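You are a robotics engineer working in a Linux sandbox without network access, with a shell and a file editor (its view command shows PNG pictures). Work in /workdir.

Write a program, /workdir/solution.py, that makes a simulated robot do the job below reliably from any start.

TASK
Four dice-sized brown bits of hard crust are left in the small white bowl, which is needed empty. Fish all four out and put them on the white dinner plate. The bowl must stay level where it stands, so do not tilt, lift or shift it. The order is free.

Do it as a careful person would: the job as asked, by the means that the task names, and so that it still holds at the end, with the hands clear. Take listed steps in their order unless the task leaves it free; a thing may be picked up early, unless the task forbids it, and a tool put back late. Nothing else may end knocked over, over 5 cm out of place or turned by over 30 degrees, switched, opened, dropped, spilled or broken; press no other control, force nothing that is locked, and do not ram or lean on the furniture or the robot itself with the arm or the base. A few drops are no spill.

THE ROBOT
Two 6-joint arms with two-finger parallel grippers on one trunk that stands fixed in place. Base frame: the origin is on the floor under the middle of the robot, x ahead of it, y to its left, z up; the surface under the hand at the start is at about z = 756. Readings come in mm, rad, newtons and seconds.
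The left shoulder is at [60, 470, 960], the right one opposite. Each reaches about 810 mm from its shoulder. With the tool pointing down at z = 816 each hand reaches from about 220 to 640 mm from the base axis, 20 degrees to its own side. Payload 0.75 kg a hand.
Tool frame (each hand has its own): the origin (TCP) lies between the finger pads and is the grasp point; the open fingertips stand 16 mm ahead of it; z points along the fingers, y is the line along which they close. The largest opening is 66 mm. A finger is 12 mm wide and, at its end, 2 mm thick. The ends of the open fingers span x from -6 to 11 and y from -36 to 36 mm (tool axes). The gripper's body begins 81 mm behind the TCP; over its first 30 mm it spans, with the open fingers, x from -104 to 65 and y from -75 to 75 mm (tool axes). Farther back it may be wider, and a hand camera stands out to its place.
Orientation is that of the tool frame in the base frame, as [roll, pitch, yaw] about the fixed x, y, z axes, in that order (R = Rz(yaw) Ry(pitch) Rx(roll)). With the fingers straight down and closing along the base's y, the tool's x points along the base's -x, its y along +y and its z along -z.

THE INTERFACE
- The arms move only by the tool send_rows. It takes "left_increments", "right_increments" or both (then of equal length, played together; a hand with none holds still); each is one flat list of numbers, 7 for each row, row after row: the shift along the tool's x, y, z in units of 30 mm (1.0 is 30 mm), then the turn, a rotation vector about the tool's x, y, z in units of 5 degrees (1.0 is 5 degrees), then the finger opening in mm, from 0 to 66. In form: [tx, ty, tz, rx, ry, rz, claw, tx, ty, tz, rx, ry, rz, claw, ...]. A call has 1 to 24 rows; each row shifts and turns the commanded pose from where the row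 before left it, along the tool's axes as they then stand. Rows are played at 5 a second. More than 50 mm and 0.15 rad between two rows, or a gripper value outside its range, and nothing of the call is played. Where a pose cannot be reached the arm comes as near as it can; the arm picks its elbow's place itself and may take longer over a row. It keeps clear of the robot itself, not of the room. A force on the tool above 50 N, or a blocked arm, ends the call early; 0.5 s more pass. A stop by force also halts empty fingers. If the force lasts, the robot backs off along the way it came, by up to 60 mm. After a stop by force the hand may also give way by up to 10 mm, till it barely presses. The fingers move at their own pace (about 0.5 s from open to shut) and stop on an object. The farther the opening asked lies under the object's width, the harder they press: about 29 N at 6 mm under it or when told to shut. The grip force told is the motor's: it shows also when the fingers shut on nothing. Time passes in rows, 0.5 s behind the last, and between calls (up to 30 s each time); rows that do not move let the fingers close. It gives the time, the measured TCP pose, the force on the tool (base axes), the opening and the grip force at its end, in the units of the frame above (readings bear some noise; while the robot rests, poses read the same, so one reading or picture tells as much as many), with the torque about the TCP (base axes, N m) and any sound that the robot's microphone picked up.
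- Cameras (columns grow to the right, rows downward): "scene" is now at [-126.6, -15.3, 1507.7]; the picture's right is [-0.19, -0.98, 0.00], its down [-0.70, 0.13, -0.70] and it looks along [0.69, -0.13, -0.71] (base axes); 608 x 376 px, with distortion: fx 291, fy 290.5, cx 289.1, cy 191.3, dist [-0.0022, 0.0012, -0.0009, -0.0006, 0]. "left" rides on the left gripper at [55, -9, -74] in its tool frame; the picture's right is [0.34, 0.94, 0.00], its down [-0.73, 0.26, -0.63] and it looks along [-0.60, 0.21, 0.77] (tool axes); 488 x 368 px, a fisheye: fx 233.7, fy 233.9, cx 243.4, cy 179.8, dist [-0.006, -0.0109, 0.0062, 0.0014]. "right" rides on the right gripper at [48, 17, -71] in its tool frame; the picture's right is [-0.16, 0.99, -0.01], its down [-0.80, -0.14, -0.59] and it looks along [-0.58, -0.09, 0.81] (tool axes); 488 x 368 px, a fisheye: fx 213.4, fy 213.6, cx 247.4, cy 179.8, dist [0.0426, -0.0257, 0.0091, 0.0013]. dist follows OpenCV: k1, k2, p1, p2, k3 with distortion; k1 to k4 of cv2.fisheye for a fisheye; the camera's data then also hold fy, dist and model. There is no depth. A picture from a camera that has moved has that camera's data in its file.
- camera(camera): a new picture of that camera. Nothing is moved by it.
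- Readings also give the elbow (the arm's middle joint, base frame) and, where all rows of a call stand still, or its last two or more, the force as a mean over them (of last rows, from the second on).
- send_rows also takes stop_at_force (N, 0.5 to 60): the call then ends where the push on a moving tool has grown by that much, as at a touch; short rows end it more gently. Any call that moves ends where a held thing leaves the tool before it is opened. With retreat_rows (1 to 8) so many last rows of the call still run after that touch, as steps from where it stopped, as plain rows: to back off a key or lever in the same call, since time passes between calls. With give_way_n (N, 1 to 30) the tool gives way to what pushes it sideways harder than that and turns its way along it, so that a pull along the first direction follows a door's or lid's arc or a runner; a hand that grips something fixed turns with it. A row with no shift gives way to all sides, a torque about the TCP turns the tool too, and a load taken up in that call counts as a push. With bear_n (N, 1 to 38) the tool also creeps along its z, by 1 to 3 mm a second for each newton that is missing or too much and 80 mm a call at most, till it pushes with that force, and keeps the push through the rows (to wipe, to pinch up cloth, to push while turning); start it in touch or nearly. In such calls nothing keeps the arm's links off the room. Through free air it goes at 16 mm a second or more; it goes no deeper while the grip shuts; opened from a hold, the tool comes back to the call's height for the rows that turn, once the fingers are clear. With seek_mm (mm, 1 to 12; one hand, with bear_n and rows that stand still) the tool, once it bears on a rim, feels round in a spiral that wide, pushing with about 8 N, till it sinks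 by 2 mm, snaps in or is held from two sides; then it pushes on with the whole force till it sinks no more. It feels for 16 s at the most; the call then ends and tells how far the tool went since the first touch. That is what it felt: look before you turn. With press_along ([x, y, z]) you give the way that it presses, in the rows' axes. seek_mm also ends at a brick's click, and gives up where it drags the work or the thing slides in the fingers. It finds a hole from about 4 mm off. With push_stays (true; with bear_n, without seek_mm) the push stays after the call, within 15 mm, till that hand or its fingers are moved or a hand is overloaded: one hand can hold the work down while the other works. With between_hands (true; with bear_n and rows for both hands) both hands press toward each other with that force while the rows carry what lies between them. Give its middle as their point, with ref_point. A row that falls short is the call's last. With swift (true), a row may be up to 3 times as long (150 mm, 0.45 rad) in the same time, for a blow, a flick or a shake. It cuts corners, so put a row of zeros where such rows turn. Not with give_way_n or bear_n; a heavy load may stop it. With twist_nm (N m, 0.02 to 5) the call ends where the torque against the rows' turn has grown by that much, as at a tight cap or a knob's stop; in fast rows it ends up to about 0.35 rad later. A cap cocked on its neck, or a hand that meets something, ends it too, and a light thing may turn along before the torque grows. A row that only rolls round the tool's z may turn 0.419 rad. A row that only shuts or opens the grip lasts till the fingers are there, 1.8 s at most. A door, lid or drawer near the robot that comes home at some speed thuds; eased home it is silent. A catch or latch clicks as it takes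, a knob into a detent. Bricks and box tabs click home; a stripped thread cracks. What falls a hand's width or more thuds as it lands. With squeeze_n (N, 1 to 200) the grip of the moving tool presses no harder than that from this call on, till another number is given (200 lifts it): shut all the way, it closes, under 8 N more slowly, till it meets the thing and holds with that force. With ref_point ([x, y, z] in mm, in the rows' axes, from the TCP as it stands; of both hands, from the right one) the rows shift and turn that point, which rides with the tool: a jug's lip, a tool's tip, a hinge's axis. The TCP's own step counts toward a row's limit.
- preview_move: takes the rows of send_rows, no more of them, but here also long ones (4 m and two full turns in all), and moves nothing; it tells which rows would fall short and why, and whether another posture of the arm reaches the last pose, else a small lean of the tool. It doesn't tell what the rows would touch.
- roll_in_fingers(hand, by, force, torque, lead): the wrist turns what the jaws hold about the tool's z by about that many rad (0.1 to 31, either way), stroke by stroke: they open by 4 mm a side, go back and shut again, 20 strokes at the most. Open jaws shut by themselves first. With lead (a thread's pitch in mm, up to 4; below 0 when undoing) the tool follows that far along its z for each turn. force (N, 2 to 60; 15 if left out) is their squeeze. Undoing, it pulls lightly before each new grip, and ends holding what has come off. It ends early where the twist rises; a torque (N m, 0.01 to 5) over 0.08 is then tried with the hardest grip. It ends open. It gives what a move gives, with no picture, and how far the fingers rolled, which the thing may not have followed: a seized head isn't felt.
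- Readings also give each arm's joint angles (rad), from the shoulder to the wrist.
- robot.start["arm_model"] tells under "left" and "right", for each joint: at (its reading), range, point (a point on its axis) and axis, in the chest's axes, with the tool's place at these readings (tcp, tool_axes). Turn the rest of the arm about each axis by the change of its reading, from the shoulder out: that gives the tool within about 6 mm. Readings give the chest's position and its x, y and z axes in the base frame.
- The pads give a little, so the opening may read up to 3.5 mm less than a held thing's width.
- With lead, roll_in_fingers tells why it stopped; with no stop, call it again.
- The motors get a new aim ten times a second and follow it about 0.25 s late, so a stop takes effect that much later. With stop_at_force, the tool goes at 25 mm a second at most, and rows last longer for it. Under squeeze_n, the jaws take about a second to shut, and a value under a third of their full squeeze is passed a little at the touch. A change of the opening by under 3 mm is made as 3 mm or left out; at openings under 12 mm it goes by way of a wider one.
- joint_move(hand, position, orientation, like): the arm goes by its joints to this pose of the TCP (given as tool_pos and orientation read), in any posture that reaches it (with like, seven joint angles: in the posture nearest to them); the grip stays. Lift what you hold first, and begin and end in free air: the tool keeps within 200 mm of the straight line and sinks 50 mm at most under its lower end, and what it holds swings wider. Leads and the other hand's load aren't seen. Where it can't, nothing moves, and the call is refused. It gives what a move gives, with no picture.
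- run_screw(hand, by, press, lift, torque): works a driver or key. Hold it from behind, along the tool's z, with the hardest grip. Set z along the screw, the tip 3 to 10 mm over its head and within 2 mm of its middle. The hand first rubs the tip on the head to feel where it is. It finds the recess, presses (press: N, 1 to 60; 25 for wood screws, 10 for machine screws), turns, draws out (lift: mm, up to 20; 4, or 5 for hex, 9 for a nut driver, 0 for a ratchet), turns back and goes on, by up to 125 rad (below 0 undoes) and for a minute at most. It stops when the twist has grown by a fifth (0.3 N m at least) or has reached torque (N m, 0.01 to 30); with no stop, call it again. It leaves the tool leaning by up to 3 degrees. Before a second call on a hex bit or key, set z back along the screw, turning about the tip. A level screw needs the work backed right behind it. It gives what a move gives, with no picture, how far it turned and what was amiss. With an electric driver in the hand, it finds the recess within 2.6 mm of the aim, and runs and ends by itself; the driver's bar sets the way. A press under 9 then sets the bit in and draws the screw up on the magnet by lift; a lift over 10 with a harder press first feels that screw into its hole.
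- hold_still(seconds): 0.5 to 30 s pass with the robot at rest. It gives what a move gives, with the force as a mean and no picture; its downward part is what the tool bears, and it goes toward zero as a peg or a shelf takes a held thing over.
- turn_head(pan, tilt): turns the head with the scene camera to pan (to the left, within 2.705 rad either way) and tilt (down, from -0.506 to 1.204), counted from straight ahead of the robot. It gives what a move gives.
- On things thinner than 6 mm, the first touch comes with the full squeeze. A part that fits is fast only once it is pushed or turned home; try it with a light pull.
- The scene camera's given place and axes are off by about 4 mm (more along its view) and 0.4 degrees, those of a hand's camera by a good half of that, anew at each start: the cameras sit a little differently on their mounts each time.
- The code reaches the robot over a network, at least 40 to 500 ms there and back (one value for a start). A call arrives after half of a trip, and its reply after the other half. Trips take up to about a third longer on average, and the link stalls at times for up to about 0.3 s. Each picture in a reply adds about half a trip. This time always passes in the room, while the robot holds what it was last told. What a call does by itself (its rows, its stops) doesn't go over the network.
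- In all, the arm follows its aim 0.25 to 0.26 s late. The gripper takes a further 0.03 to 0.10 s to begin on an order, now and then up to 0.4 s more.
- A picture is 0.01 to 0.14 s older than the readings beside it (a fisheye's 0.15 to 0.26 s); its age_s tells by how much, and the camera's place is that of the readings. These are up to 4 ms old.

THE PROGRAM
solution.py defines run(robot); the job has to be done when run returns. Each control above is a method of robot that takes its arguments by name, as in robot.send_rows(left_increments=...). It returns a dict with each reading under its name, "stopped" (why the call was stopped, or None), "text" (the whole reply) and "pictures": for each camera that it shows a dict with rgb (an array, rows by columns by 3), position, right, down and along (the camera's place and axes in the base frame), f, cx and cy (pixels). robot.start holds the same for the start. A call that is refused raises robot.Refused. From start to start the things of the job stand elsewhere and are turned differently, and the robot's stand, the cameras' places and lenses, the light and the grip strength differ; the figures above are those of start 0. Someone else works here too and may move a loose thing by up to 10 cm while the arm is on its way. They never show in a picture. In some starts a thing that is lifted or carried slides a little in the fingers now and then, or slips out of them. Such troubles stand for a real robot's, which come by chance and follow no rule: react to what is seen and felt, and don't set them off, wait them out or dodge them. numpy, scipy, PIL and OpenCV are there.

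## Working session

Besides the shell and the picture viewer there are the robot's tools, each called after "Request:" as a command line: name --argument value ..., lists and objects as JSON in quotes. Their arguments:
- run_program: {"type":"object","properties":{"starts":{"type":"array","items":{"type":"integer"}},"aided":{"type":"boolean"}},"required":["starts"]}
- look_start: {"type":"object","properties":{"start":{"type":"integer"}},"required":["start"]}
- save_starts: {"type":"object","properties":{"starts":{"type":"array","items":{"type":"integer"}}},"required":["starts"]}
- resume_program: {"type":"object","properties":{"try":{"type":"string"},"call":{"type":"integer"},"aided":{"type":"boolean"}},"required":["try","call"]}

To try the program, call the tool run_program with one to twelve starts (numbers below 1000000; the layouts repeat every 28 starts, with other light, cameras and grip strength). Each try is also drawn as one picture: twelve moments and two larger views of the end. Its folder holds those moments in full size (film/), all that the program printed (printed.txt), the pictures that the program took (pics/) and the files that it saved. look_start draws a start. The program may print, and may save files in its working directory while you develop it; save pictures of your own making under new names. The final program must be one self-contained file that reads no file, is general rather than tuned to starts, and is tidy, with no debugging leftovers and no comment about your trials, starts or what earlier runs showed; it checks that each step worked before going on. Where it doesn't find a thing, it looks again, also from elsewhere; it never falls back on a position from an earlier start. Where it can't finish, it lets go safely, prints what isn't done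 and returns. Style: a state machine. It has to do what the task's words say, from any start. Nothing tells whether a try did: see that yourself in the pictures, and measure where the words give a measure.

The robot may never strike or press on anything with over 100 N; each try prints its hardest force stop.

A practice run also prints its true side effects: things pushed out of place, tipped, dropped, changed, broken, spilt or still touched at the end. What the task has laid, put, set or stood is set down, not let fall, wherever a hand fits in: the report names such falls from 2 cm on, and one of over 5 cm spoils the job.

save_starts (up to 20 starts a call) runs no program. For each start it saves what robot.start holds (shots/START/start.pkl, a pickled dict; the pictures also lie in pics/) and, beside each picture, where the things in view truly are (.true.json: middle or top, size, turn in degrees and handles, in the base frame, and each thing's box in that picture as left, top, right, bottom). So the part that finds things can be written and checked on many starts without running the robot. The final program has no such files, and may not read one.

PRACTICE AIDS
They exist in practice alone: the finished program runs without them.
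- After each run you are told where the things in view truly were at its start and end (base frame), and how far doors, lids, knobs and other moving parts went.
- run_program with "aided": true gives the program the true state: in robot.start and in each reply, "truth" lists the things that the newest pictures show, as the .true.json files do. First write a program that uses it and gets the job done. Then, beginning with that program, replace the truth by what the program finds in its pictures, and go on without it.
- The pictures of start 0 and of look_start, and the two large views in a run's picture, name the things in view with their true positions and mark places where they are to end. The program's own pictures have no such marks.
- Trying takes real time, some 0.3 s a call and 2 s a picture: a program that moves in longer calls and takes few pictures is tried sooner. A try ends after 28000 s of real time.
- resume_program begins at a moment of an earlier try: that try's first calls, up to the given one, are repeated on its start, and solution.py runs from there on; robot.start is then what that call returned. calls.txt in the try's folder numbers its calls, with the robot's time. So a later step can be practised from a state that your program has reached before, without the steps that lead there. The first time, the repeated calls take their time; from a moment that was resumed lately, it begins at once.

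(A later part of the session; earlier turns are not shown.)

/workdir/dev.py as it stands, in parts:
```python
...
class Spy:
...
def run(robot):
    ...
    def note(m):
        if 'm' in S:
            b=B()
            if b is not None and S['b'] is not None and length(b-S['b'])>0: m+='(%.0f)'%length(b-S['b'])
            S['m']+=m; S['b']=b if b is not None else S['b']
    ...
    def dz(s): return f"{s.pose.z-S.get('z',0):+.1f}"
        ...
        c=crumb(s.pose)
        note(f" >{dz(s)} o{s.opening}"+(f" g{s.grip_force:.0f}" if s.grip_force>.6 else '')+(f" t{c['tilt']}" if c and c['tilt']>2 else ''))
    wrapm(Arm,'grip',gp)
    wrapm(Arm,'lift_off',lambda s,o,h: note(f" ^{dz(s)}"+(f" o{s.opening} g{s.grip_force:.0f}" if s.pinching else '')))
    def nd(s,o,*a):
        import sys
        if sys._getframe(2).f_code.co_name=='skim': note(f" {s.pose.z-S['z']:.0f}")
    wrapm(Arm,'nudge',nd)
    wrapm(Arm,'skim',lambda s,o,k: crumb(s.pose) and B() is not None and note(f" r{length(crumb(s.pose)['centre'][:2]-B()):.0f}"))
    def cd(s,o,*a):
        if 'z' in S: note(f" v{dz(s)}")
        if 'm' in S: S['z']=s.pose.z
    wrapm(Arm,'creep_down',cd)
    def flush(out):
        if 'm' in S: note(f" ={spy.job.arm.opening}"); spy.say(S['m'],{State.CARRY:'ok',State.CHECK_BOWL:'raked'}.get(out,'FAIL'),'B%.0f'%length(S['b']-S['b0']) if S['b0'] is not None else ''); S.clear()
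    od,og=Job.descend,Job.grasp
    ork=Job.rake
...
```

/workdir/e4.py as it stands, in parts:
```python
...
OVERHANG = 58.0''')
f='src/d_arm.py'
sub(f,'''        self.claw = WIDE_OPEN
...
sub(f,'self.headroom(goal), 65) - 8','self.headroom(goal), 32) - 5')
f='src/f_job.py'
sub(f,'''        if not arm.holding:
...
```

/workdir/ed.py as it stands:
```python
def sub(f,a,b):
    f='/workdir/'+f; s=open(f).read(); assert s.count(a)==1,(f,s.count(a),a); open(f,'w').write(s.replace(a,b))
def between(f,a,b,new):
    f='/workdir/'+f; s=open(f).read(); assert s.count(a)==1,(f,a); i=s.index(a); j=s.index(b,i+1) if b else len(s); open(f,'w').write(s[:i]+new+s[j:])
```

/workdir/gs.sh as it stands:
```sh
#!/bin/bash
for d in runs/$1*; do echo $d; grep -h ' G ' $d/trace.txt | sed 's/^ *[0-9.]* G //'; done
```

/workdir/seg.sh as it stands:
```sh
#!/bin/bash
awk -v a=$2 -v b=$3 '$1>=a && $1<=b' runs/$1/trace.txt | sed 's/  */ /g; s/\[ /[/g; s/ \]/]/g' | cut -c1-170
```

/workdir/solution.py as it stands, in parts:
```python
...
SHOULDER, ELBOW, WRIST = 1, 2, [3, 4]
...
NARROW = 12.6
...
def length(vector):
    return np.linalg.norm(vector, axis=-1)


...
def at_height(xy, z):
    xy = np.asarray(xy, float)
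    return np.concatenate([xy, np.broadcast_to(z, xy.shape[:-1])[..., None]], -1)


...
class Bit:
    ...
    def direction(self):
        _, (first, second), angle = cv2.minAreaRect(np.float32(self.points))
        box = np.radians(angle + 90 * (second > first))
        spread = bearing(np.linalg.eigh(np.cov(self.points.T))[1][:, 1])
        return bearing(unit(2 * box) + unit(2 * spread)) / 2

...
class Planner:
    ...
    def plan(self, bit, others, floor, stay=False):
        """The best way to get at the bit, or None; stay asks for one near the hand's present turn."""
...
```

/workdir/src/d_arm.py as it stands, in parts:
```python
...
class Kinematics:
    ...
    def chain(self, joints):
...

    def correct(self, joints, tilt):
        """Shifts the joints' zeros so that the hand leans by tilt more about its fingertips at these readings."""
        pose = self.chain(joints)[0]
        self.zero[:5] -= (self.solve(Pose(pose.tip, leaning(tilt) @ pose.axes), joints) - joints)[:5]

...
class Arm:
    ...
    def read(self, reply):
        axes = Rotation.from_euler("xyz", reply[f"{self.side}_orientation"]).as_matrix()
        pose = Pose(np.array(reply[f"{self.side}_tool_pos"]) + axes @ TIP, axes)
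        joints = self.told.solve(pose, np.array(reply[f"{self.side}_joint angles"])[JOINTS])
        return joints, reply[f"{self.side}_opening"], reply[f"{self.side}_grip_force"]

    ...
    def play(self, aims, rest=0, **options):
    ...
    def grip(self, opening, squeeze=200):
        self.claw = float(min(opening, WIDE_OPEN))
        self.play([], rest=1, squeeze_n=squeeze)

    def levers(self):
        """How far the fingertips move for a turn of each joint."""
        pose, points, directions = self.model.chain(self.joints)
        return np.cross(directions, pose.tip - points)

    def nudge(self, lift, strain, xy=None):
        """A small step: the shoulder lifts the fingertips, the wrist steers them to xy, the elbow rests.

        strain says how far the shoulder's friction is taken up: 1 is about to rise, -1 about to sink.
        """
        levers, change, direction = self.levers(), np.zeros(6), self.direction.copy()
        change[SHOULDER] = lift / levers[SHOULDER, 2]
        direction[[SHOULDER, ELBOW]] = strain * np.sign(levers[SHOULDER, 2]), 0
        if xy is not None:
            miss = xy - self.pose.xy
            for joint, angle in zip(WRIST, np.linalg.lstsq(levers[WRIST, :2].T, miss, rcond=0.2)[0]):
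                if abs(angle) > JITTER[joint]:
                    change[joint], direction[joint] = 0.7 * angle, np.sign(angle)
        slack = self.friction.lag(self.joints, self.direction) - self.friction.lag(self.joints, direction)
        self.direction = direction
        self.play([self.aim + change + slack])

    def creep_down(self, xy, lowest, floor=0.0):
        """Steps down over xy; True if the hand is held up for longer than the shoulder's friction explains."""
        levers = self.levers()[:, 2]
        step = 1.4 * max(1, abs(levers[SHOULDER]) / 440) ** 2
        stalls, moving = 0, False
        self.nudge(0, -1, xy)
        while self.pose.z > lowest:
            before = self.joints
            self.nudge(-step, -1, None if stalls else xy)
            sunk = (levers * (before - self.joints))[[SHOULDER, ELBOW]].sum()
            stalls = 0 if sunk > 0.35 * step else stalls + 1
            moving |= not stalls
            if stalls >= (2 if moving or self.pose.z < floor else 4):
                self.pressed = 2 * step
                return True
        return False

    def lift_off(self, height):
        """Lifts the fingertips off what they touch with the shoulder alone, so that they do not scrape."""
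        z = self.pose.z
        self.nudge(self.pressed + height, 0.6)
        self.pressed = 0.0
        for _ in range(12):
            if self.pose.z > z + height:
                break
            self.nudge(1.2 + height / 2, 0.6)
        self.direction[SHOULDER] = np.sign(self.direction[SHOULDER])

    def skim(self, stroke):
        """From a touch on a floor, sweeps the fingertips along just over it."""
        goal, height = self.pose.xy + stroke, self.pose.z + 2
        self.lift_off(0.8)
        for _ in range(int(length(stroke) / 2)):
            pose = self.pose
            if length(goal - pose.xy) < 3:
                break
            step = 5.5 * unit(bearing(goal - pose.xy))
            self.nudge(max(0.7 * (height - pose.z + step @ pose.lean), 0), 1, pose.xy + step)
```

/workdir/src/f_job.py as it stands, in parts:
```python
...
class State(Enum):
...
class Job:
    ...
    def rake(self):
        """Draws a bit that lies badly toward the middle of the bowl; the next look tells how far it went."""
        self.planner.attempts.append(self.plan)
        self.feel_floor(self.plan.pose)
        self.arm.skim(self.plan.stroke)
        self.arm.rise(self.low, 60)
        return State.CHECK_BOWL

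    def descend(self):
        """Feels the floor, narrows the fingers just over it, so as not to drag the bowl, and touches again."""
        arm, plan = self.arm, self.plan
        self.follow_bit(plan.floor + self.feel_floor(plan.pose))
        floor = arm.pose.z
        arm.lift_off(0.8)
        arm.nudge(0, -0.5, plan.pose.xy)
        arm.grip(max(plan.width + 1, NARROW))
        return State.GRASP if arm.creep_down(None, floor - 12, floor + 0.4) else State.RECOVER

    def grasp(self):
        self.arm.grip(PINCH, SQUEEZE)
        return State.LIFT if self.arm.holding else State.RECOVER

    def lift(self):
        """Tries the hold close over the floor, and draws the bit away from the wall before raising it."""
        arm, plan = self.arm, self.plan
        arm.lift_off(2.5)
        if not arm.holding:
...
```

Request:
run_program --starts '[5,8,9,10]' --aided true

```text
start 5: the program ran to its end; ended at 370 s after 349 calls; force stops 0; side effects: none; picture: runs/024_start5/film.png
truly, at the start (base frame, mm): crumb of crust middle [358.0, 138.0, 777.0], turned -3.0 degrees; dinner plate middle [560.0, 187.0, 781.0], turned 101.0 degrees; crumb of crust middle [358.0, 189.0, 777.0], turned -95.0 degrees; crumb of crust middle [322.0, 128.0, 777.0], turned 169.0 degrees; crumb of crust middle [315.0, 175.0, 778.0], turned 51.0 degrees; small bowl middle [345.0, 154.0, 799.0], turned 92.0 degrees; badge press lever middle [569.0, -2.0, 886.0], turned to -0.0 degrees (shut 0.0, open 21.0); blank coaster middle [359.0, 298.0, 772.0], turned 52.0 degrees; crumpled paper middle [289.0, 440.0, 792.0], turned 102.0 degrees; nail polish cap middle [539.0, -209.0, 826.0], turned -90.0 degrees; eraser middle [395.0, 391.0, 775.0], turned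 -80.0 degrees; badge blank middle [557.0, -129.0, 774.0], turned -72.0 degrees; badge press middle [612.0, 0.0, 839.0], turned -87.0 degrees; nail polish bottle middle [539.0, -209.0, 793.0], turned -90.0 degrees; whiteboard eraser middle [410.0, 501.0, 784.0], turned -100.0 degrees; gel polish cap middle [594.0, -218.0, 826.0], turned -90.0 degrees
truly, at the end (base frame, mm): crumb of crust middle [538.0, 176.0, 779.0], turned -122.0 degrees; dinner plate middle [560.0, 188.0, 781.0], turned 101.0 degrees; crumb of crust middle [559.0, 202.0, 779.0], turned -54.0 degrees; crumb of crust middle [565.0, 158.0, 779.0], turned -145.0 degrees; crumb of crust middle [585.0, 179.0, 779.0], turned 60.0 degrees; small bowl middle [361.0, 149.0, 799.0], turned 92.0 degrees; badge press lever middle [569.0, -2.0, 886.0], turned to -0.0 degrees (shut 0.0, open 21.0); heat press start button middle [720.0, 167.0, 786.0], slid to -0.0 (shut 0.0, open 2.0); gold bangle middle [651.0, 342.0, 774.0], turned -90.0 degrees; badge press middle [612.0, 0.0, 839.0], turned -87.0 degrees; glue stick cap middle [570.0, 442.0, 846.0], turned -90.0 degrees; blank coaster middle [359.0, 298.0, 772.0], turned 52.0 degrees; glue stick middle [570.0, 442.0, 807.0], turned -90.0 degrees; heat press platen middle [825.0, 213.0, 828.0], turned to -0.0 degrees (shut 0.0, open 80.0); eraser middle [395.0, 391.0, 775.0], turned -80.0 degrees; heat press middle [823.0, 213.0, 799.0], turned -90.0 degrees
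truly, parts that move: badge press lever turns from 0 (shut) to 21 (open) degrees: -0 at the start, -0 to -0 on the way, -0 at the end; label maker q key slides from 0 (shut) to 2 (open) mm: -0 at the start, -0 to -0 on the way, -0 at the end; desk top drawer slides from 0 (shut) to 447 (open) mm: 0 at the start, 0 to 0 on the way, 0 at the end; heat press start button slides from 0 (shut) to 2 (open) mm: -0 at the start, -0 to -0 on the way, -0 at the end; heat press platen turns from 0 (shut) to 80 (open) degrees: -0 at the start, -0 to -0 on the way, -0 at the end; label maker z key slides from 0 (shut) to 2 (open) mm: -0 at the start, -0 to -0 on the way, -0 at the end; label maker a key slides from 0 (shut) to 2 (open) mm: -0 at the start, -0 to -0 on the way, -0 at the end; label maker s key slides from 0 (shut) to 2 (open) mm: -0 at the start, -0 to -0 on the way, -0 at the end
LIFT was interrupted: stopped in row 1 (left hand): the held thing left the tool; the commanded pose is now the measured one
LOCA1 APPR8 GRAS5 SET_4 RAKE2 bowl 17

start 8: the program ran to its end; ended at 325 s after 292 calls; force stops 0; side effects: none; picture: runs/024_start8/film.png
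truly, at the start (base frame, mm): crumb of crust middle [473.0, 100.0, 776.0], turned 91.0 degrees; dinner plate middle [670.0, 146.0, 780.0], turned 15.0 degrees; crumb of crust middle [477.0, 141.0, 776.0], turned 147.0 degrees; crumb of crust middle [445.0, 109.0, 776.0], turned -98.0 degrees; crumb of crust middle [429.0, 150.0, 776.0], turned -144.0 degrees; small bowl middle [454.0, 127.0, 797.0], turned 83.0 degrees; blank coaster middle [478.0, 318.0, 771.0], turned 98.0 degrees; crumpled paper middle [463.0, 464.0, 790.0], turned 117.0 degrees; badge press lever middle [657.0, -44.0, 885.0], turned to -0.0 degrees (shut 0.0, open 21.0); eraser middle [549.0, 379.0, 773.0], turned -66.0 degrees; nail polish cap middle [600.0, -222.0, 824.0], turned -97.0 degrees; badge blank middle [584.0, -151.0, 772.0], turned -53.0 degrees; crumpled paper middle [454.0, 550.0, 790.0], turned 83.0 degrees; nail polish bottle middle [600.0, -222.0, 791.0], turned -97.0 degrees; whiteboard eraser middle [558.0, 497.0, 783.0], turned -107.0 degrees; top coat cap middle [617.0, -285.0, 825.0], turned -97.0 degrees
truly, at the end (base frame, mm): crumb of crust middle [671.0, 174.0, 778.0], turned 116.0 degrees; dinner plate middle [655.0, 147.0, 780.0], turned 13.0 degrees; crumb of crust middle [646.0, 116.0, 778.0], turned -154.0 degrees; crumb of crust middle [637.0, 157.0, 778.0], turned -94.0 degrees; crumb of crust middle [688.0, 128.0, 778.0], turned -119.0 degrees; small bowl middle [467.0, 117.0, 797.0], turned 84.0 degrees; badge press lever middle [657.0, -44.0, 885.0], turned to -0.0 degrees (shut 0.0, open 21.0); blank coaster middle [478.0, 318.0, 771.0], turned 98.0 degrees; heat press start button middle [826.0, 129.0, 785.0], slid to -0.0 (shut 0.0, open 2.0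); badge press middle [699.0, -41.0, 838.0], turned -86.0 degrees; eraser middle [549.0, 379.0, 773.0], turned -66.0 degrees; gold bangle middle [778.0, 310.0, 772.0], turned -97.0 degrees; glue stick cap middle [710.0, 419.0, 844.0], turned -97.0 degrees; glue stick middle [710.0, 419.0, 805.0], turned -97.0 degrees; heat press platen middle [935.0, 161.0, 827.0], turned to -0.0 degrees (shut 0.0, open 80.0); silver ring middle [834.0, -28.0, 772.0], turned -97.0 degrees
truly, parts that move: badge press lever turns from 0 (shut) to 21 (open) degrees: -0 at the start, -0 to -0 on the way, -0 at the end; label maker delete button slides from 0 (shut) to 2 (open) mm: -0 at the start, -0 to -0 on the way, -0 at the end; desk top drawer slides from 0 (shut) to 447 (open) mm: 0 at the start, 0 to 0 on the way, 0 at the end; heat press start button slides from 0 (shut) to 2 (open) mm: -0 at the start, -0 to -0 on the way, -0 at the end; heat press platen turns from 0 (shut) to 80 (open) degrees: -0 at the start, -0 to -0 on the way, -0 at the end; label maker z key slides from 0 (shut) to 2 (open) mm: -0 at the start, -0 to -0 on the way, -0 at the end
LOCA1 APPR6 GRAS5 SET_4 RAKE1 bowl 16

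start 9: the program ran to its end; ended at 308 s after 297 calls; force stops 0; side effects: none; picture: runs/024_start9/film.png
truly, at the start (base frame, mm): dinner plate middle [482.0, 957.0, 771.0], turned 143.0 degrees; crumb of crust middle [396.0, 767.0, 767.0], turned 138.0 degrees; crumb of crust middle [383.0, 737.0, 767.0], turned 96.0 degrees; small bowl middle [411.0, 738.0, 788.0], turned 154.0 degrees
truly, at the end (base frame, mm): crumb of crust middle [498.0, 971.0, 770.0], turned 23.0 degrees; dinner plate middle [477.0, 949.0, 771.0], turned 143.0 degrees; crumb of crust middle [466.0, 978.0, 769.0], turned -38.0 degrees; crumb of crust middle [454.0, 943.0, 770.0], turned -59.0 degrees; crumb of crust middle [486.0, 943.0, 769.0], turned 108.0 degrees; small bowl middle [415.0, 740.0, 788.0], turned 153.0 degrees; badge press lever middle [648.0, 860.0, 877.0], turned to -0.0 degrees (shut 0.0, open 21.0); blank coaster middle [303.0, 965.0, 763.0], turned 96.0 degrees; heat press start button middle [586.0, 1080.0, 777.0], slid to -0.0 (shut 0.0, open 2.0); badge press middle [666.0, 899.0, 830.0], turned -26.0 degrees; gold bangle middle [408.0, 1140.0, 764.0], turned -40.0 degrees; glue stick cap middle [280.0, 1144.0, 836.0], turned -40.0 degrees; glue stick middle [280.0, 1144.0, 797.0], turned -40.0 degrees; eraser middle [179.0, 934.0, 765.0], turned 30.0 degrees; heat press platen middle [619.0, 1189.0, 818.0], turned to -0.0 degrees (shut 0.0, open 80.0); heat press middle [617.0, 1187.0, 790.0], turned -40.0 degrees
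truly, parts that move: badge press lever turns from 0 (shut) to 21 (open) degrees: -0 at the start, -0 to -0 on the way, -0 at the end; desk top drawer slides from 0 (shut) to 447 (open) mm: 28.4 at the start, 28.4 to 28.4 on the way, 28.4 at the end; heat press start button slides from 0 (shut) to 2 (open) mm: -0 at the start, -0 to -0 on the way, -0 at the end; heat press platen turns from 0 (shut) to 80 (open) degrees: -0 at the start, -0 to -0 on the way, -0 at the end
LOCA1 APPR6 GRAS4 SET_4 RAKE2 bowl 4

start 10: the program ran to its end; ended at 404 s after 341 calls; force stops 0; side effects: none; picture: runs/024_start10/film.png
truly, at the start (base frame, mm): crumb of crust middle [424.0, 44.0, 774.0], turned 72.0 degrees; dinner plate middle [644.0, 142.0, 778.0], turned 1.0 degrees; crumb of crust middle [428.0, 80.0, 774.0], turned -74.0 degrees; crumb of crust middle [387.0, 32.0, 774.0], turned -13.0 degrees; crumb of crust middle [382.0, 74.0, 773.0], turned -67.0 degrees; small bowl middle [414.0, 58.0, 795.0], turned 88.0 degrees; badge press lever middle [563.0, -53.0, 883.0], turned to -0.0 degrees (shut 0.0, open 21.0); nail polish cap middle [496.0, -221.0, 822.0], turned -76.0 degrees; nail polish bottle middle [496.0, -221.0, 789.0], turned -76.0 degrees; badge blank middle [546.0, -177.0, 770.0], turned -95.0 degrees; badge press middle [606.0, -59.0, 836.0], turned -98.0 degrees; gel polish cap middle [599.0, -255.0, 822.0], turned -95.0 degrees; top coat cap middle [565.0, -302.0, 822.0], turned -95.0 degrees; eraser middle [416.0, 367.0, 771.0], turned 137.0 degrees; badge blank middle [628.0, -185.0, 770.0], turned -81.0 degrees; gel polish bottle middle [599.0, -255.0, 789.0], turned -95.0 degrees
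truly, at the end (base frame, mm): crumb of crust middle [611.0, 161.0, 776.0], turned 106.0 degrees; dinner plate middle [633.0, 149.0, 778.0], turned 0.0 degrees; crumb of crust middle [643.0, 174.0, 776.0], turned -42.0 degrees; crumb of crust middle [616.0, 124.0, 776.0], turned -4.0 degrees; crumb of crust middle [658.0, 133.0, 776.0], turned -1.0 degrees; small bowl middle [418.0, 53.0, 795.0], turned 90.0 degrees; badge press lever middle [563.0, -53.0, 883.0], turned to -0.0 degrees (shut 0.0, open 21.0); blank coaster middle [494.0, 284.0, 769.0], turned 110.0 degrees; heat press start button middle [757.0, 119.0, 783.0], slid to -0.0 (shut 0.0, open 2.0); gold bangle middle [702.0, 299.0, 770.0], turned -95.0 degrees; glue stick cap middle [631.0, 405.0, 842.0], turned -95.0 degrees; badge press middle [606.0, -59.0, 836.0], turned -98.0 degrees; glue stick middle [631.0, 405.0, 803.0], turned -95.0 degrees; heat press platen middle [865.0, 156.0, 825.0], turned to -0.0 degrees (shut 0.0, open 80.0); eraser middle [416.0, 367.0, 771.0], turned 137.0 degrees; heat press middle [863.0, 156.0, 796.0], turned -95.0 degrees
truly, parts that move: badge press lever turns from 0 (shut) to 21 (open) degrees: -0 at the start, -0 to -0 on the way, -0 at the end; label maker z key slides from 0 (shut) to 2 (open) mm: -0 at the start, -0 to -0 on the way, -0 at the end; label maker x key slides from 0 (shut) to 2 (open) mm: -0 at the start, -0 to -0 on the way, -0 at the end; label maker c key slides from 0 (shut) to 2 (open) mm: -0 at the start, -0 to -0 on the way, -0 at the end; label maker v key slides from 0 (shut) to 2 (open) mm: -0 at the start, -0 to -0 on the way, -0 at the end; label maker b key slides from 0 (shut) to 2 (open) mm: -0 at the start, -0 to -0 on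 the way, -0 at the end; heat press start button slides from 0 (shut) to 2 (open) mm: -0 at the start, -0 to -0 on the way, -0 at the end; desk top drawer slides from 0 (shut) to 447 (open) mm: 0 at the start, 0 to 0 on the way, 0 at the end
SET_DOWN was interrupted: stopped in row 1 (left hand): the held thing left the tool; the commanded pose is now the measured one
LOCA1 APPR9 GRAS5 SET_4 RAKE2 bowl 6
```

```bash
cd /workdir && ./gs.sh 024
```

```text
runs/024_start10
35s l17,3 w13/26 R6 c17x11 a11 r19 $6 f+1 e-0,0 ^+2.9(1) >+2.4 o14.1 v-0.5 >+0.1 o9.2 g5(2) ^+4.3 o9.2 g5 =9.2 ok B1
110s l29,6 w12/25 R6 c19x11 a5 r35 $7 f-0 e-1,-1(1) ^+1.2(1) >+0.0 o13.2(2) v-0.0 >-0.1 o9.2 g10(1) ^+2.5 o9.2 g10 =9.2 ok B4
176s l14,-17 w20/0 R5 c21x11 a-63 r38 $14 f+1 e0,-1 ^+4.5 4 3 2 2 2 2 1 1 r12 =0.0 raked B0
218s l9,-3 w13/26 R5 c21x11 a-12 r11 $3 f+0 e-1,1(3) ^+0.9(1) >-0.1 o13.6(4) v-0.4 >+0.3 o9.2 g9(1) ^+6.3 o9.2 g10 =9.2 ok B7
274s l-14,0 w19/26 R3 c19x13 a39 r34 $14 f+1 e1,-1 ^+1.3 >+1.8 o20.0 v-0.1 >+0.3 o15.8 g3(1) ^+6.0 o0.0 g0(1) =0.0 FAIL B1
321s l17,-11 w17/0 R0 c19x13 a26 r46 $33 f+1 e-1,1(1) ^+1.1 1 1 1 2 4 r37 =0.0 raked B1
356s l-17,0 w14/24 R3 c19x13 a10 r37 $8 f+1 e1,-1(1) ^+2.0(1) >+0.9 o15.2 v-0.1 >+0.1 o10.8 g4(1) ^+3.8 o7.3 g9 =7.3 ok B0
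runs/024_start5
26s l-9,0 w10/23 R6 c17x11 a-35 r19 $0 f+3 e0,-0 ^+1.9(1) >+1.4 o13.0 v-0.4(1) >-0.1 o10.9 g4(1) =3.6(1) FAIL B1
61s l20,-3 w12/25 R6 c21x12 a-7 r41 $2 f+5 e1,1 ^+1.5 >+2.6 o13.5 v-4.5 >-0.0 o11.4 g4 ^+3.1 o11.4 g4 =11.4 ok B0
138s l20,3 w9/22 R6 c17x11 a-8 r41 $2 f-0 e-1,-0(2) ^+0.9 >+0.3 o12.2 v-0.5 >-0.1 o9.1 g2(1) ^+3.1 o9.1 g2 =9.1 ok B3
200s l0,-23 w12/0 R6 c18x12 a8 r35 $6 f-1 e1,1 ^+1.3 2 3 3 3 3(1) 3(4) 3(4) 3(5) r27 =0.0 raked B15
229s l3,-6 w13/23 R5 c18x12 a-12 r25 $4 f-0 e0,-0(1) ^+1.6(1) >+0.9 o13.3 v-0.3 >+0.6 o9.4 g2(1) ^+3.4 o7.8 g18 =7.8 ok B1
287s l0,23 w18/0 R6 c24x13 a-31 r39 $9 f+2 e-0,-0 ^+3.2 3 2 3 2 2 2 2 1 1 2 r15 =0.0 raked B0
320s l0,0 w11/24 R6 c24x13 a-6 r19 $0 f+0 e-1,0 ^+1.9 >+1.7 o13.0 v-0.3 >+0.1 o11.4 g5 ^+4.9 o11.4 g5 =11.4 ok B0
runs/024_start8
26s l-9,0 w13/26 R6 c24x13 a-4 r21 $0 f+3 e0,-1 ^+1.2(1) >+0.4 o13.8 v-0.2(1) >+0.2 o12.0 g4 ^+5.0 o11.7 g4(1) =11.7 ok B0
86s l20,6 w11/24 R6 c18x12 a1 r34 $4 f+2 e1,1(2) ^+1.4(1) >+2.3 o13.0 v-0.5(1) >-0.5 o10.4 g3(1) ^+3.7 o10.4 g3(1) =10.4 ok B3
153s l14,6 w15/25 R6 c20x12 a21 r29 $5 f+2 e-1,1(2) ^+2.4(1) >+2.5 o16.4 v-0.6 >-0.2 o10.9 g6(2) ^+2.3 o10.9 g6 =10.9 ok B2
207s l-3,20 w13/0 R7 c19x13 a8 r32 $6 f+0 e-0,0(1) ^+2.7 3 2 2(3) 2 2(1) 2(2) 2(1) 2(1) r16 =0.0 raked B9
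236s l0,3 w12/25 R6 c19x13 a8 r16 $0 f+0 e-0,-1(2) ^+3.1 >+3.4 o12.7 v+2.0 >-0.1 o9.1 g4(1) ^+7.7 o4.4 g0(1) =4.4 FAIL B3
275s l3,0 w18/31 R5 c19x13 a-85 r19 $7 f+1 e0,-1(2) ^+1.1 >+0.5 o19.0 v-0.6(1) >+0.0 o17.4 g4 ^+2.9 o17.4 g5 =17.4 ok B2
runs/024_start9
27s l17,-3 w11/24 R6 c21x12 a-8 r37 $1 f+0 e-0,1 ^+2.1 >+1.8 o12.3 v-0.2 >-0.1 o9.9 g6(1) ^+4.8 o9.9 g7 =9.9 ok B1
85s l17,-3 w13/26 R6 c21x13 a-7 r34 $2 f+0 e-1,-1(1) ^+0.9 >+0.8 o14.7 v+0.1 >-0.1 o10.9 g6(1) ^+5.0 o11.0 g6 =11.0 ok B1
146s l0,-17 w11/0 R8 c18x12 a-5 r27 $6 f-0 e-1,2 ^+1.3(3) 3 2 2 3 3 3 r14 =0.0 raked B3
170s l0,0 w11/24 R6 c18x12 a-2 r13 $0 f-0 e-0,0(1) ^+1.1 >+2.4 o12.2 v-0.3 >-0.0 o9.9 g6 t17(1) ^+4.3 o9.8 g6 =6.7 ok B2
222s l0,23 w15/0 R5 c18x11 a21 r31 $6 f+1 e1,0 ^+1.2 3 3 3 3 3 2(1) 2 1 1 r10 =0.0 raked B1
254s l0,0 w10/23 R9 c18x11 a-11 r10 $0 f-0 e-1,1 ^+1.0 >+1.9 o12.3 v+0.1 >-0.0 o9.9 g5 ^+7.1 o9.9 g4 =9.9 ok B0
```

```bash
cd /workdir && f(){ ./seg.sh $1 $2 $3 | sed 's/\.0,/,/g; s/\.0\]/]/g; s/, /,/g; s/creep_down/cd/; s/lift_off/lo/; s/ o [0-9. ]*$//' | grep -v ' bits\| pic\| G \|move' | cut -c7-110; echo; }; f 024_start5 203 219;  f 024_start8 210 226; f 024_start5 291 309
```

```text
 g [297.4 183.5 785.6] [-3.2,4.5,4.2] ([319,175,778],51,0,18) [[349,155]]
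 g [297. 183.9 783.3] [-6.8,7.9,4.4] ([319,175,778],51,0,18) [[349,155]]
 g [298.5 181.7 781.3] [0.4,0.2,4.3] ([319,175,778],51,0,18) [[349,155]]
 g [298.8 182.6 780.] [-3.8,5.1,4.2] ([319,175,778],51,0,18) [[349,155]]
 g [299.1 182.3 779.2] [-1.1,0.4,5.3] ([319,175,778],51,0,18) [[349,155]]
 g [298.4 183.2 776.7] [-7.2,7.9,4.6] ([319,175,778],51,0,18) [[349,155]]
 g [298.3 183.1 776.6] [-2.9,2.8,5.8] ([319,175,778],51,0,18) [[349,155]]
 g [298.3 183.1 776.5] [-5.3,6.7,8.5] ([319,175,778],51,0,18) [[349,155]]
 felt -0.8
 g [298.3 183.1 776.7] [1,-0.8,-3.1] ([318,175,778],51,0,18) [[349,155]]
 g [298.2 183. 776.9] [5.5,-3.4,-5.6] ([318,175,778],51,0,18) [[349,155]]
 g [298.8 182.5 777.8] [8,-7.4,-6.6] ([319,175,778],51,0,18) [[349,155]]
 g [301.5 180.1 778.4] [2.4,-3,-6.2] ([319,175,778],51,0,18) [[349,155]]
 g [306.5 176.9 779.7] [8.9,-8.1,-6.5] ([320,174,778],53,0,18) [[349,155]]
 g [309.8 174.9 779.9] [5.4,-5.9,-4.5] ([323,172,778],54,0,18) [[349,155]]
 g [313.1 172.8 779.6] [4.5,-4.2,-0.3] ([326,170,778],55,0,18) [[349,155]]
 g [315.8 171.4 779.7] [-0.7,0.5,-0.9] ([328,169,777],55,0,18) [[350,154]]
 g [319. 169.3 779.6] [-1.1,0.8,0.4] ([332,167,777],55,0,18) [[353,152]]
 g [323.5 167.1 779.5] [0.7,-0.6,0.8] ([336,165,777],55,0,18) [[357,150]]
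 g [327.7 165.3 779.5] [3.4,-3.3,0.3] ([340,163,777],55,0,18) [[362,148]]

 g [426.1 165.4 776.3] [-15.8,14.4,4.2] ([433,149,776],-143,0,19) [[459,127]]
 g [427.6 164.4 775.5] [2.6,-1.5,4.7] ([433,149,776],-143,0,19) [[459,127]]
 g [427.7 165.3 774.3] [-1.3,2.3,4.9] ([433,149,776],-143,0,19) [[459,127]]
 g [427. 164.9 773.4] [-1.7,2.5,4.7] ([433,149,776],-143,0,19) [[459,127]]
 g [426.9 164.7 773.2] [8,-6.6,6.8] ([433,149,776],-143,0,19) [[458,127]]
 g [426.9 164.7 773.1] [-1.1,2.3,7.5] ([433,149,776],-143,0,19) [[458,127]]
 felt 0.4
 g [426.4 164.4 773.3] [-5.3,4.7,-5.8] ([433,149,776],-143,0,19) [[458,127]]
 g [426.2 164.1 773.3] [-0.8,1.2,-5.2] ([433,149,776],-143,0,19) [[458,127]]
 g [426. 164.2 773.4] [-2.1,1.1,-7.1] ([433,149,776],-143,0,19) [[458,127]]
 g [427.4 163.1 775.9] [9.9,-7.1,-7.7] ([433,149,776],-143,0,19) [[458,127]]
 g [428.7 162.2 776.] [-1.9,2.5,-5.5] ([433,149,776],-143,0,19) [[458,127]]
 g [432.1 159.3 775.3] [-0.6,1.3,-2.9] ([433,149,776],-143,0,19) [[458,127]]
 g [435.6 156.2 775.5] [6.1,-4.1,-5.1] ([436,146,776],-143,0,19) [[460,125]]
 g [439.1 153.5 775.2] [10.5,-8.6,-5.4] ([439,143,776],-143,0,19) [[460,125]]
 g [441.8 150.9 775.4] [0.2,1.7,-5.6] ([441,140,776],-142,0,19) [[461,124]]
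 g [444.8 147.2 775.3] [8.3,-6.1,-4.4] ([445,136,776],-142,0,19) [[462,122]]
 g [448.1 143.6 775.1] [12.8,-10.7,-4.3] ([448,133,776],-142,0,19) [[463,121]]
 g [451.6 141. 775.1] [17.7,-13.8,-5.7] ([451,130,776],-142,0,19) [[464,120]]

 g [321.8 114. 784.3] [0.4,-0.5,5.9] ([338,122,777],170,0,24) [[361,149]]
 g [322.1 113.6 783.6] [3.5,-2.8,5.3] ([338,122,777],170,0,24) [[361,149]]
 g [320.6 114.7 781.2] [-2.6,2,3] ([338,122,777],170,0,24) [[361,149]]
 g [320. 115.1 779.6] [-6.5,5.7,4.2] ([338,121,777],170,0,24) [[361,149]]
 g [320.8 113.9 779.3] [-2.4,1.1,6.9] ([338,122,777],172,0,24) [[361,149]]
 g [321. 113.5 779.1] [-1.6,1.1,6.4] ([339,122,777],174,0,24) [[361,149]]
 g [320.8 113.8 778.9] [-5.1,3.9,6.7] ([339,122,777],173,0,24) [[361,149]]
 felt 1.9
 g [320.7 113.6 779.1] [1.9,-3.8,-4.7] ([339,122,777],173,0,24) [[361,149]]
 g [320.6 113.7 779.2] [8,-7.8,-5.7] ([339,122,777],173,0,24) [[361,149]]
 g [320.8 114. 779.2] [1.9,-3.1,-7.3] ([339,122,777],173,0,24) [[361,149]]
 g [320.9 114.3 779.3] [-0.3,-0.4,-9.1] ([339,122,777],172,0,24) [[361,149]]
 g [321.7 113.5 782.2] [6.4,-6.4,-8] ([339,122,777],172,0,24) [[361,149]]
 g [323.9 115.9 782.] [7.9,-7.1,-7] ([339,122,777],172,0,24) [[361,149]]
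 g [327.6 118.7 781.3] [3,-2.7,-6.1] ([343,126,777],170,0,24) [[361,149]]
 g [330.7 121.3 781.6] [12.3,-9,-6.3] ([345,128,777],168,0,24) [[361,149]]
 g [332.1 124.2 781.3] [5.8,-5.5,-6] ([346,131,777],166,0,24) [[361,149]]
 g [335.7 126.7 781.1] [3.8,-5,-6.4] ([348,134,777],165,0,24) [[361,149]]
 g [337.4 129.9 781.2] [6.9,-4.7,-7.3] ([348,138,777],168,0,24) [[361,149]]
 g [339.5 133. 780.6] [6,-4.9,-7] ([348,143,777],175,0,24) [[361,149]]
 g [341.9 136.7 779.7] [4.1,-3.1,-8.6] ([347,147,777],-179,0,24) [[361,149]]
 g [343.2 139.8 780.2] [3.5,-3.6,-6.8] ([347,150,777],-177,0,24) [[361,149]]
 g [346.1 142.4 780.7] [-1.3,0.6,-7.8] ([347,153,777],-174,0,24) [[361,149]]
```

```bash
cd /workdir && python drift.py 023; f(){ ./seg.sh $1 $2 $3 | sed 's/\.0,/,/g; s/\.0\]/]/g; s/, /,/g; s/creep_down/cd/; s/lift_off/lo/; s/(.*) //' | grep -v ' bits\| pic\| G ' | cut -c7-110; echo; }; f 024_start10 219 238; f 024_start8 237 253
```

```text
creep_down1   29 bowl mean [ 0.5 -0.1] sd [1.  0.4] tip mean [ 1.4 -0.2] sd [1.7 0.8]
lift_off1     29 bowl mean [0.2 0.1] sd [0.7 0.4] tip mean [0.7 0.1] sd [1.1 0.7]
descend1      29 bowl mean [-0. -0.] sd [0.3 0. ] tip mean [-0.3  0. ] sd [1.7 1.2]
grip1         29 bowl mean [-0.1 -0. ] sd [0.5 0.2] tip mean [-0.2  0. ] sd [0.7 0.5]
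creep_down2   29 bowl mean [-0.1  0. ] sd [0.5 0.3] tip mean [-0.3 -0. ] sd [0.9 0.3]
grip2         29 bowl mean [ 0.1 -0.2] sd [1.  0.8] tip mean [-0.1 -0. ] sd [0.6 0.4]
 move [418.7 52.1 779.5] h158 l[8.6 -2.9] err [0.3 -0.2 -1.] F [0.8,0.5,5.5] o 25.7
 g [419.4 50.8 778.8] [-2.8,3.7,4.1] [[418,59]] o 25.7 0.1
 g [418.1 52.6 776.6] [-7.4,9.2,2.9] [[418,59]] o 25.7 0.1
 g [417.8 52.8 774.6] [-5.4,7.3,4.3] [[418,59]] o 25.7 0.0
 g [417.6 53.5 772.4] [-5.6,7.9,3.7] [[418,59]] o 25.7 0.0
 g [417.6 53.1 770.7] [-4,5.6,3.9] [[418,59]] o 25.7 0.0
 g [418.7 51.6 770.9] [2,-1.6,8.3] [[419,57]] o 25.7 0.3
 g [419.3 50.7 770.6] [1.5,-2.5,8.2] [[420,57]] o 26.0 0.7
 felt 0.1
 g [418.9 51.1 770.6] [13.3,-15.7,-4.9] [[420,57]] o 25.7 0.0
 g [419.1 51.4 770.7] [11.7,-12.6,-6.7] [[420,57]] o 25.7 0.2
 g [418.6 51.9 770.7] [3,-4.7,-7.6] [[419,57]] o 25.7 0.0
 g [418.9 51.1 771.6] [10.5,-11.1,-5.3] [[419,57]] o 25.7 0.1
 g [418.4 51.8 770.5] [6.2,-7.3,1.6] [[419,57]] o 25.5 0.1
 grip [418.9 52.2 770.5] [5.1,-5.1,0.6] [[418,53]] o 13.6 0.1
 g [418.5 52.4 770.4] [-3.6,2.4,2.1] [[418,53]] o 13.6 0.1
 g [418.5 52.2 770.4] [0.8,-1.2,5.2] [[418,53]] o 13.6 0.2
 g [418.3 52.6 770.2] [-6.2,7.7,6.5] [[418,53]] o 13.4 0.1
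 GRASP
 grip [418.7 53.2 770.5] [-8.8,10.4,7] [[418,52]] o 9.2 9.3
 LIFT
 g [417.8 53.9 770.] [1,-1.1,-7] [[418,52]] o 9.2 9.6
 g [418.1 53.4 770.6] [9.7,-12.6,-6.9] [[418,52]] o 9.2 9.7
 g [418.3 52.1 771.7] [5.4,-6.7,-7.9] [[418,52]] o 9.2 9.8

 move [453.2 133.6 781.7] h-134 l[0. 2.9] err [0.1 0.3 0.7] F [3.7,-2.3,4.8] o 25.7
 g [452.8 134.3 780.4] [-9.8,9.8,2.1] [[464,120]] o 25.7 0.0
 g [452.8 134.4 780.4] [-0.7,2.3,4.3] [[464,120]] o 25.7 0.0
 g [452.9 134.1 779.] [4,-2.4,4.7] [[464,120]] o 25.7 0.0
 g [451.8 135.3 775.2] [-7,6.7,3.9] [[464,120]] o 25.7 0.1
 g [451. 136. 773.3] [-9.6,9.3,3.1] [[464,120]] o 25.7 0.1
 g [452.1 135. 773.2] [-9.1,9.3,7.2] [[465,120]] o 25.5 0.0
 g [453.1 134.3 773.1] [0.1,1.1,8.1] [[466,119]] o 25.5 0.1
 felt 0.4
 g [453.2 134.2 773.] [4.4,-3.1,-3.8] [[466,119]] o 25.5 0.0
 g [453.2 133.5 772.9] [11,-8.8,-6.1] [[466,119]] o 25.7 0.1
 g [453.2 133.3 772.9] [2.5,-2.5,-8.1] [[466,119]] o 25.7 0.0
 g [454.2 132.3 776.2] [17.5,-14.4,-5] [[466,119]] o 25.7 0.1
 g [453.8 133.6 776.6] [-5.9,6.1,2.3] [[466,119]] o 25.7 0.0
 grip [453.7 133.5 776.5] [-3.3,3.2,1.4] [[466,119]] o 12.7 0.0
 g [453.4 133.7 776.1] [-8.1,7.4,5.5] [[466,119]] o 12.7 0.1
 g [453.4 133.8 776.] [-4.3,3.4,7.3] [[466,119]] o 12.7 0.0
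 g [454. 133.6 775.4] [4.2,-4.5,8.9] [[466,119]] o 12.7 0.1
 g [453.6 133.8 775.2] [-10.1,9.9,8.6] [[466,119]] o 13.0 0.9
 g [453.6 133.8 775.1] [-7.6,6.8,10.9] [[466,119]] o 13.0 0.8
 GRASP
```

```bash
cd /workdir && python - <<'E'
from ed import *
A='src/d_arm.py'
between(A,'    def levers(self)','    def nudge(','')
sub(A,'''    def correct(''','''    def levers(self, joints):
        """How far the fingertips move for a turn of each joint."""
        pose, points, directions = self.chain(joints)
        return np.cross(directions, pose.tip - points)

    def correct(''')
s=open(A).read().replace('self.levers()','self.model.levers(self.joints)'); open(A,'w').write(s)
between(A,'    def lift_off(',None,'''    def lift_off(self, height):
        """Lifts the fingertips off what they touch with the shoulder alone, so that they do not scrape."""
        z = self.pose.z
        self.nudge(self.pressed + height, 0.6)
        self.pressed = 0.0
        for _ in range(12):
            if self.pose.z > z + height:
                break
            self.nudge(1.2 + height / 2, 0.6)
        self.direction[SHOULDER] = np.sign(self.direction[SHOULDER])

    def skim(self, stroke):
        """Sweeps the fingertips along a floor. They rise a little all the way, so as not to jam what they push."""
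        count, movers = int(length(stroke) / 4) + 1, [SHOULDER, *WRIST]
        step, change, aims = at_height(stroke, 0.1 * length(stroke)) / count, np.zeros(6), []
        for _ in range(count):
            change[movers] += np.linalg.lstsq(self.model.levers(self.joints + change)[movers].T, step, rcond=0.08)[0]
            aims.append(self.aim + change)
        self.play(aims)
''')
J='src/f_job.py'
sub(J,'''        self.arm.skim(''','''        self.arm.lift_off(0.6)
        self.arm.skim(''')
between(J,'''        floor = arm.pose.z
''','    def grasp(','''        floor = arm.pose.z
        for xy in (plan.pose.xy, None, None):
            if arm.pose.z < floor + 0.7:
                arm.lift_off(0.9)
                arm.nudge(0, 0, xy)
        for spare in (0, 4):
            arm.grip(max(plan.width + 1.5, NARROW) + spare)
            if not arm.creep_down(None, floor - 12, floor + 0.4):
                return State.RECOVER
            if arm.pose.z < floor + 1.2:
                break
        return State.GRASP

''')
sub('dev.py','''note(f" r{length(crumb''','''note(f" z{dz(s)} F{spy.last[s.side+'_force'][2]:.0f} r{length(crumb''')
E
(cat src/*.py dev.py; echo "RAKE_COST=0.0") > solution.py
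```

```text
(no output)
```

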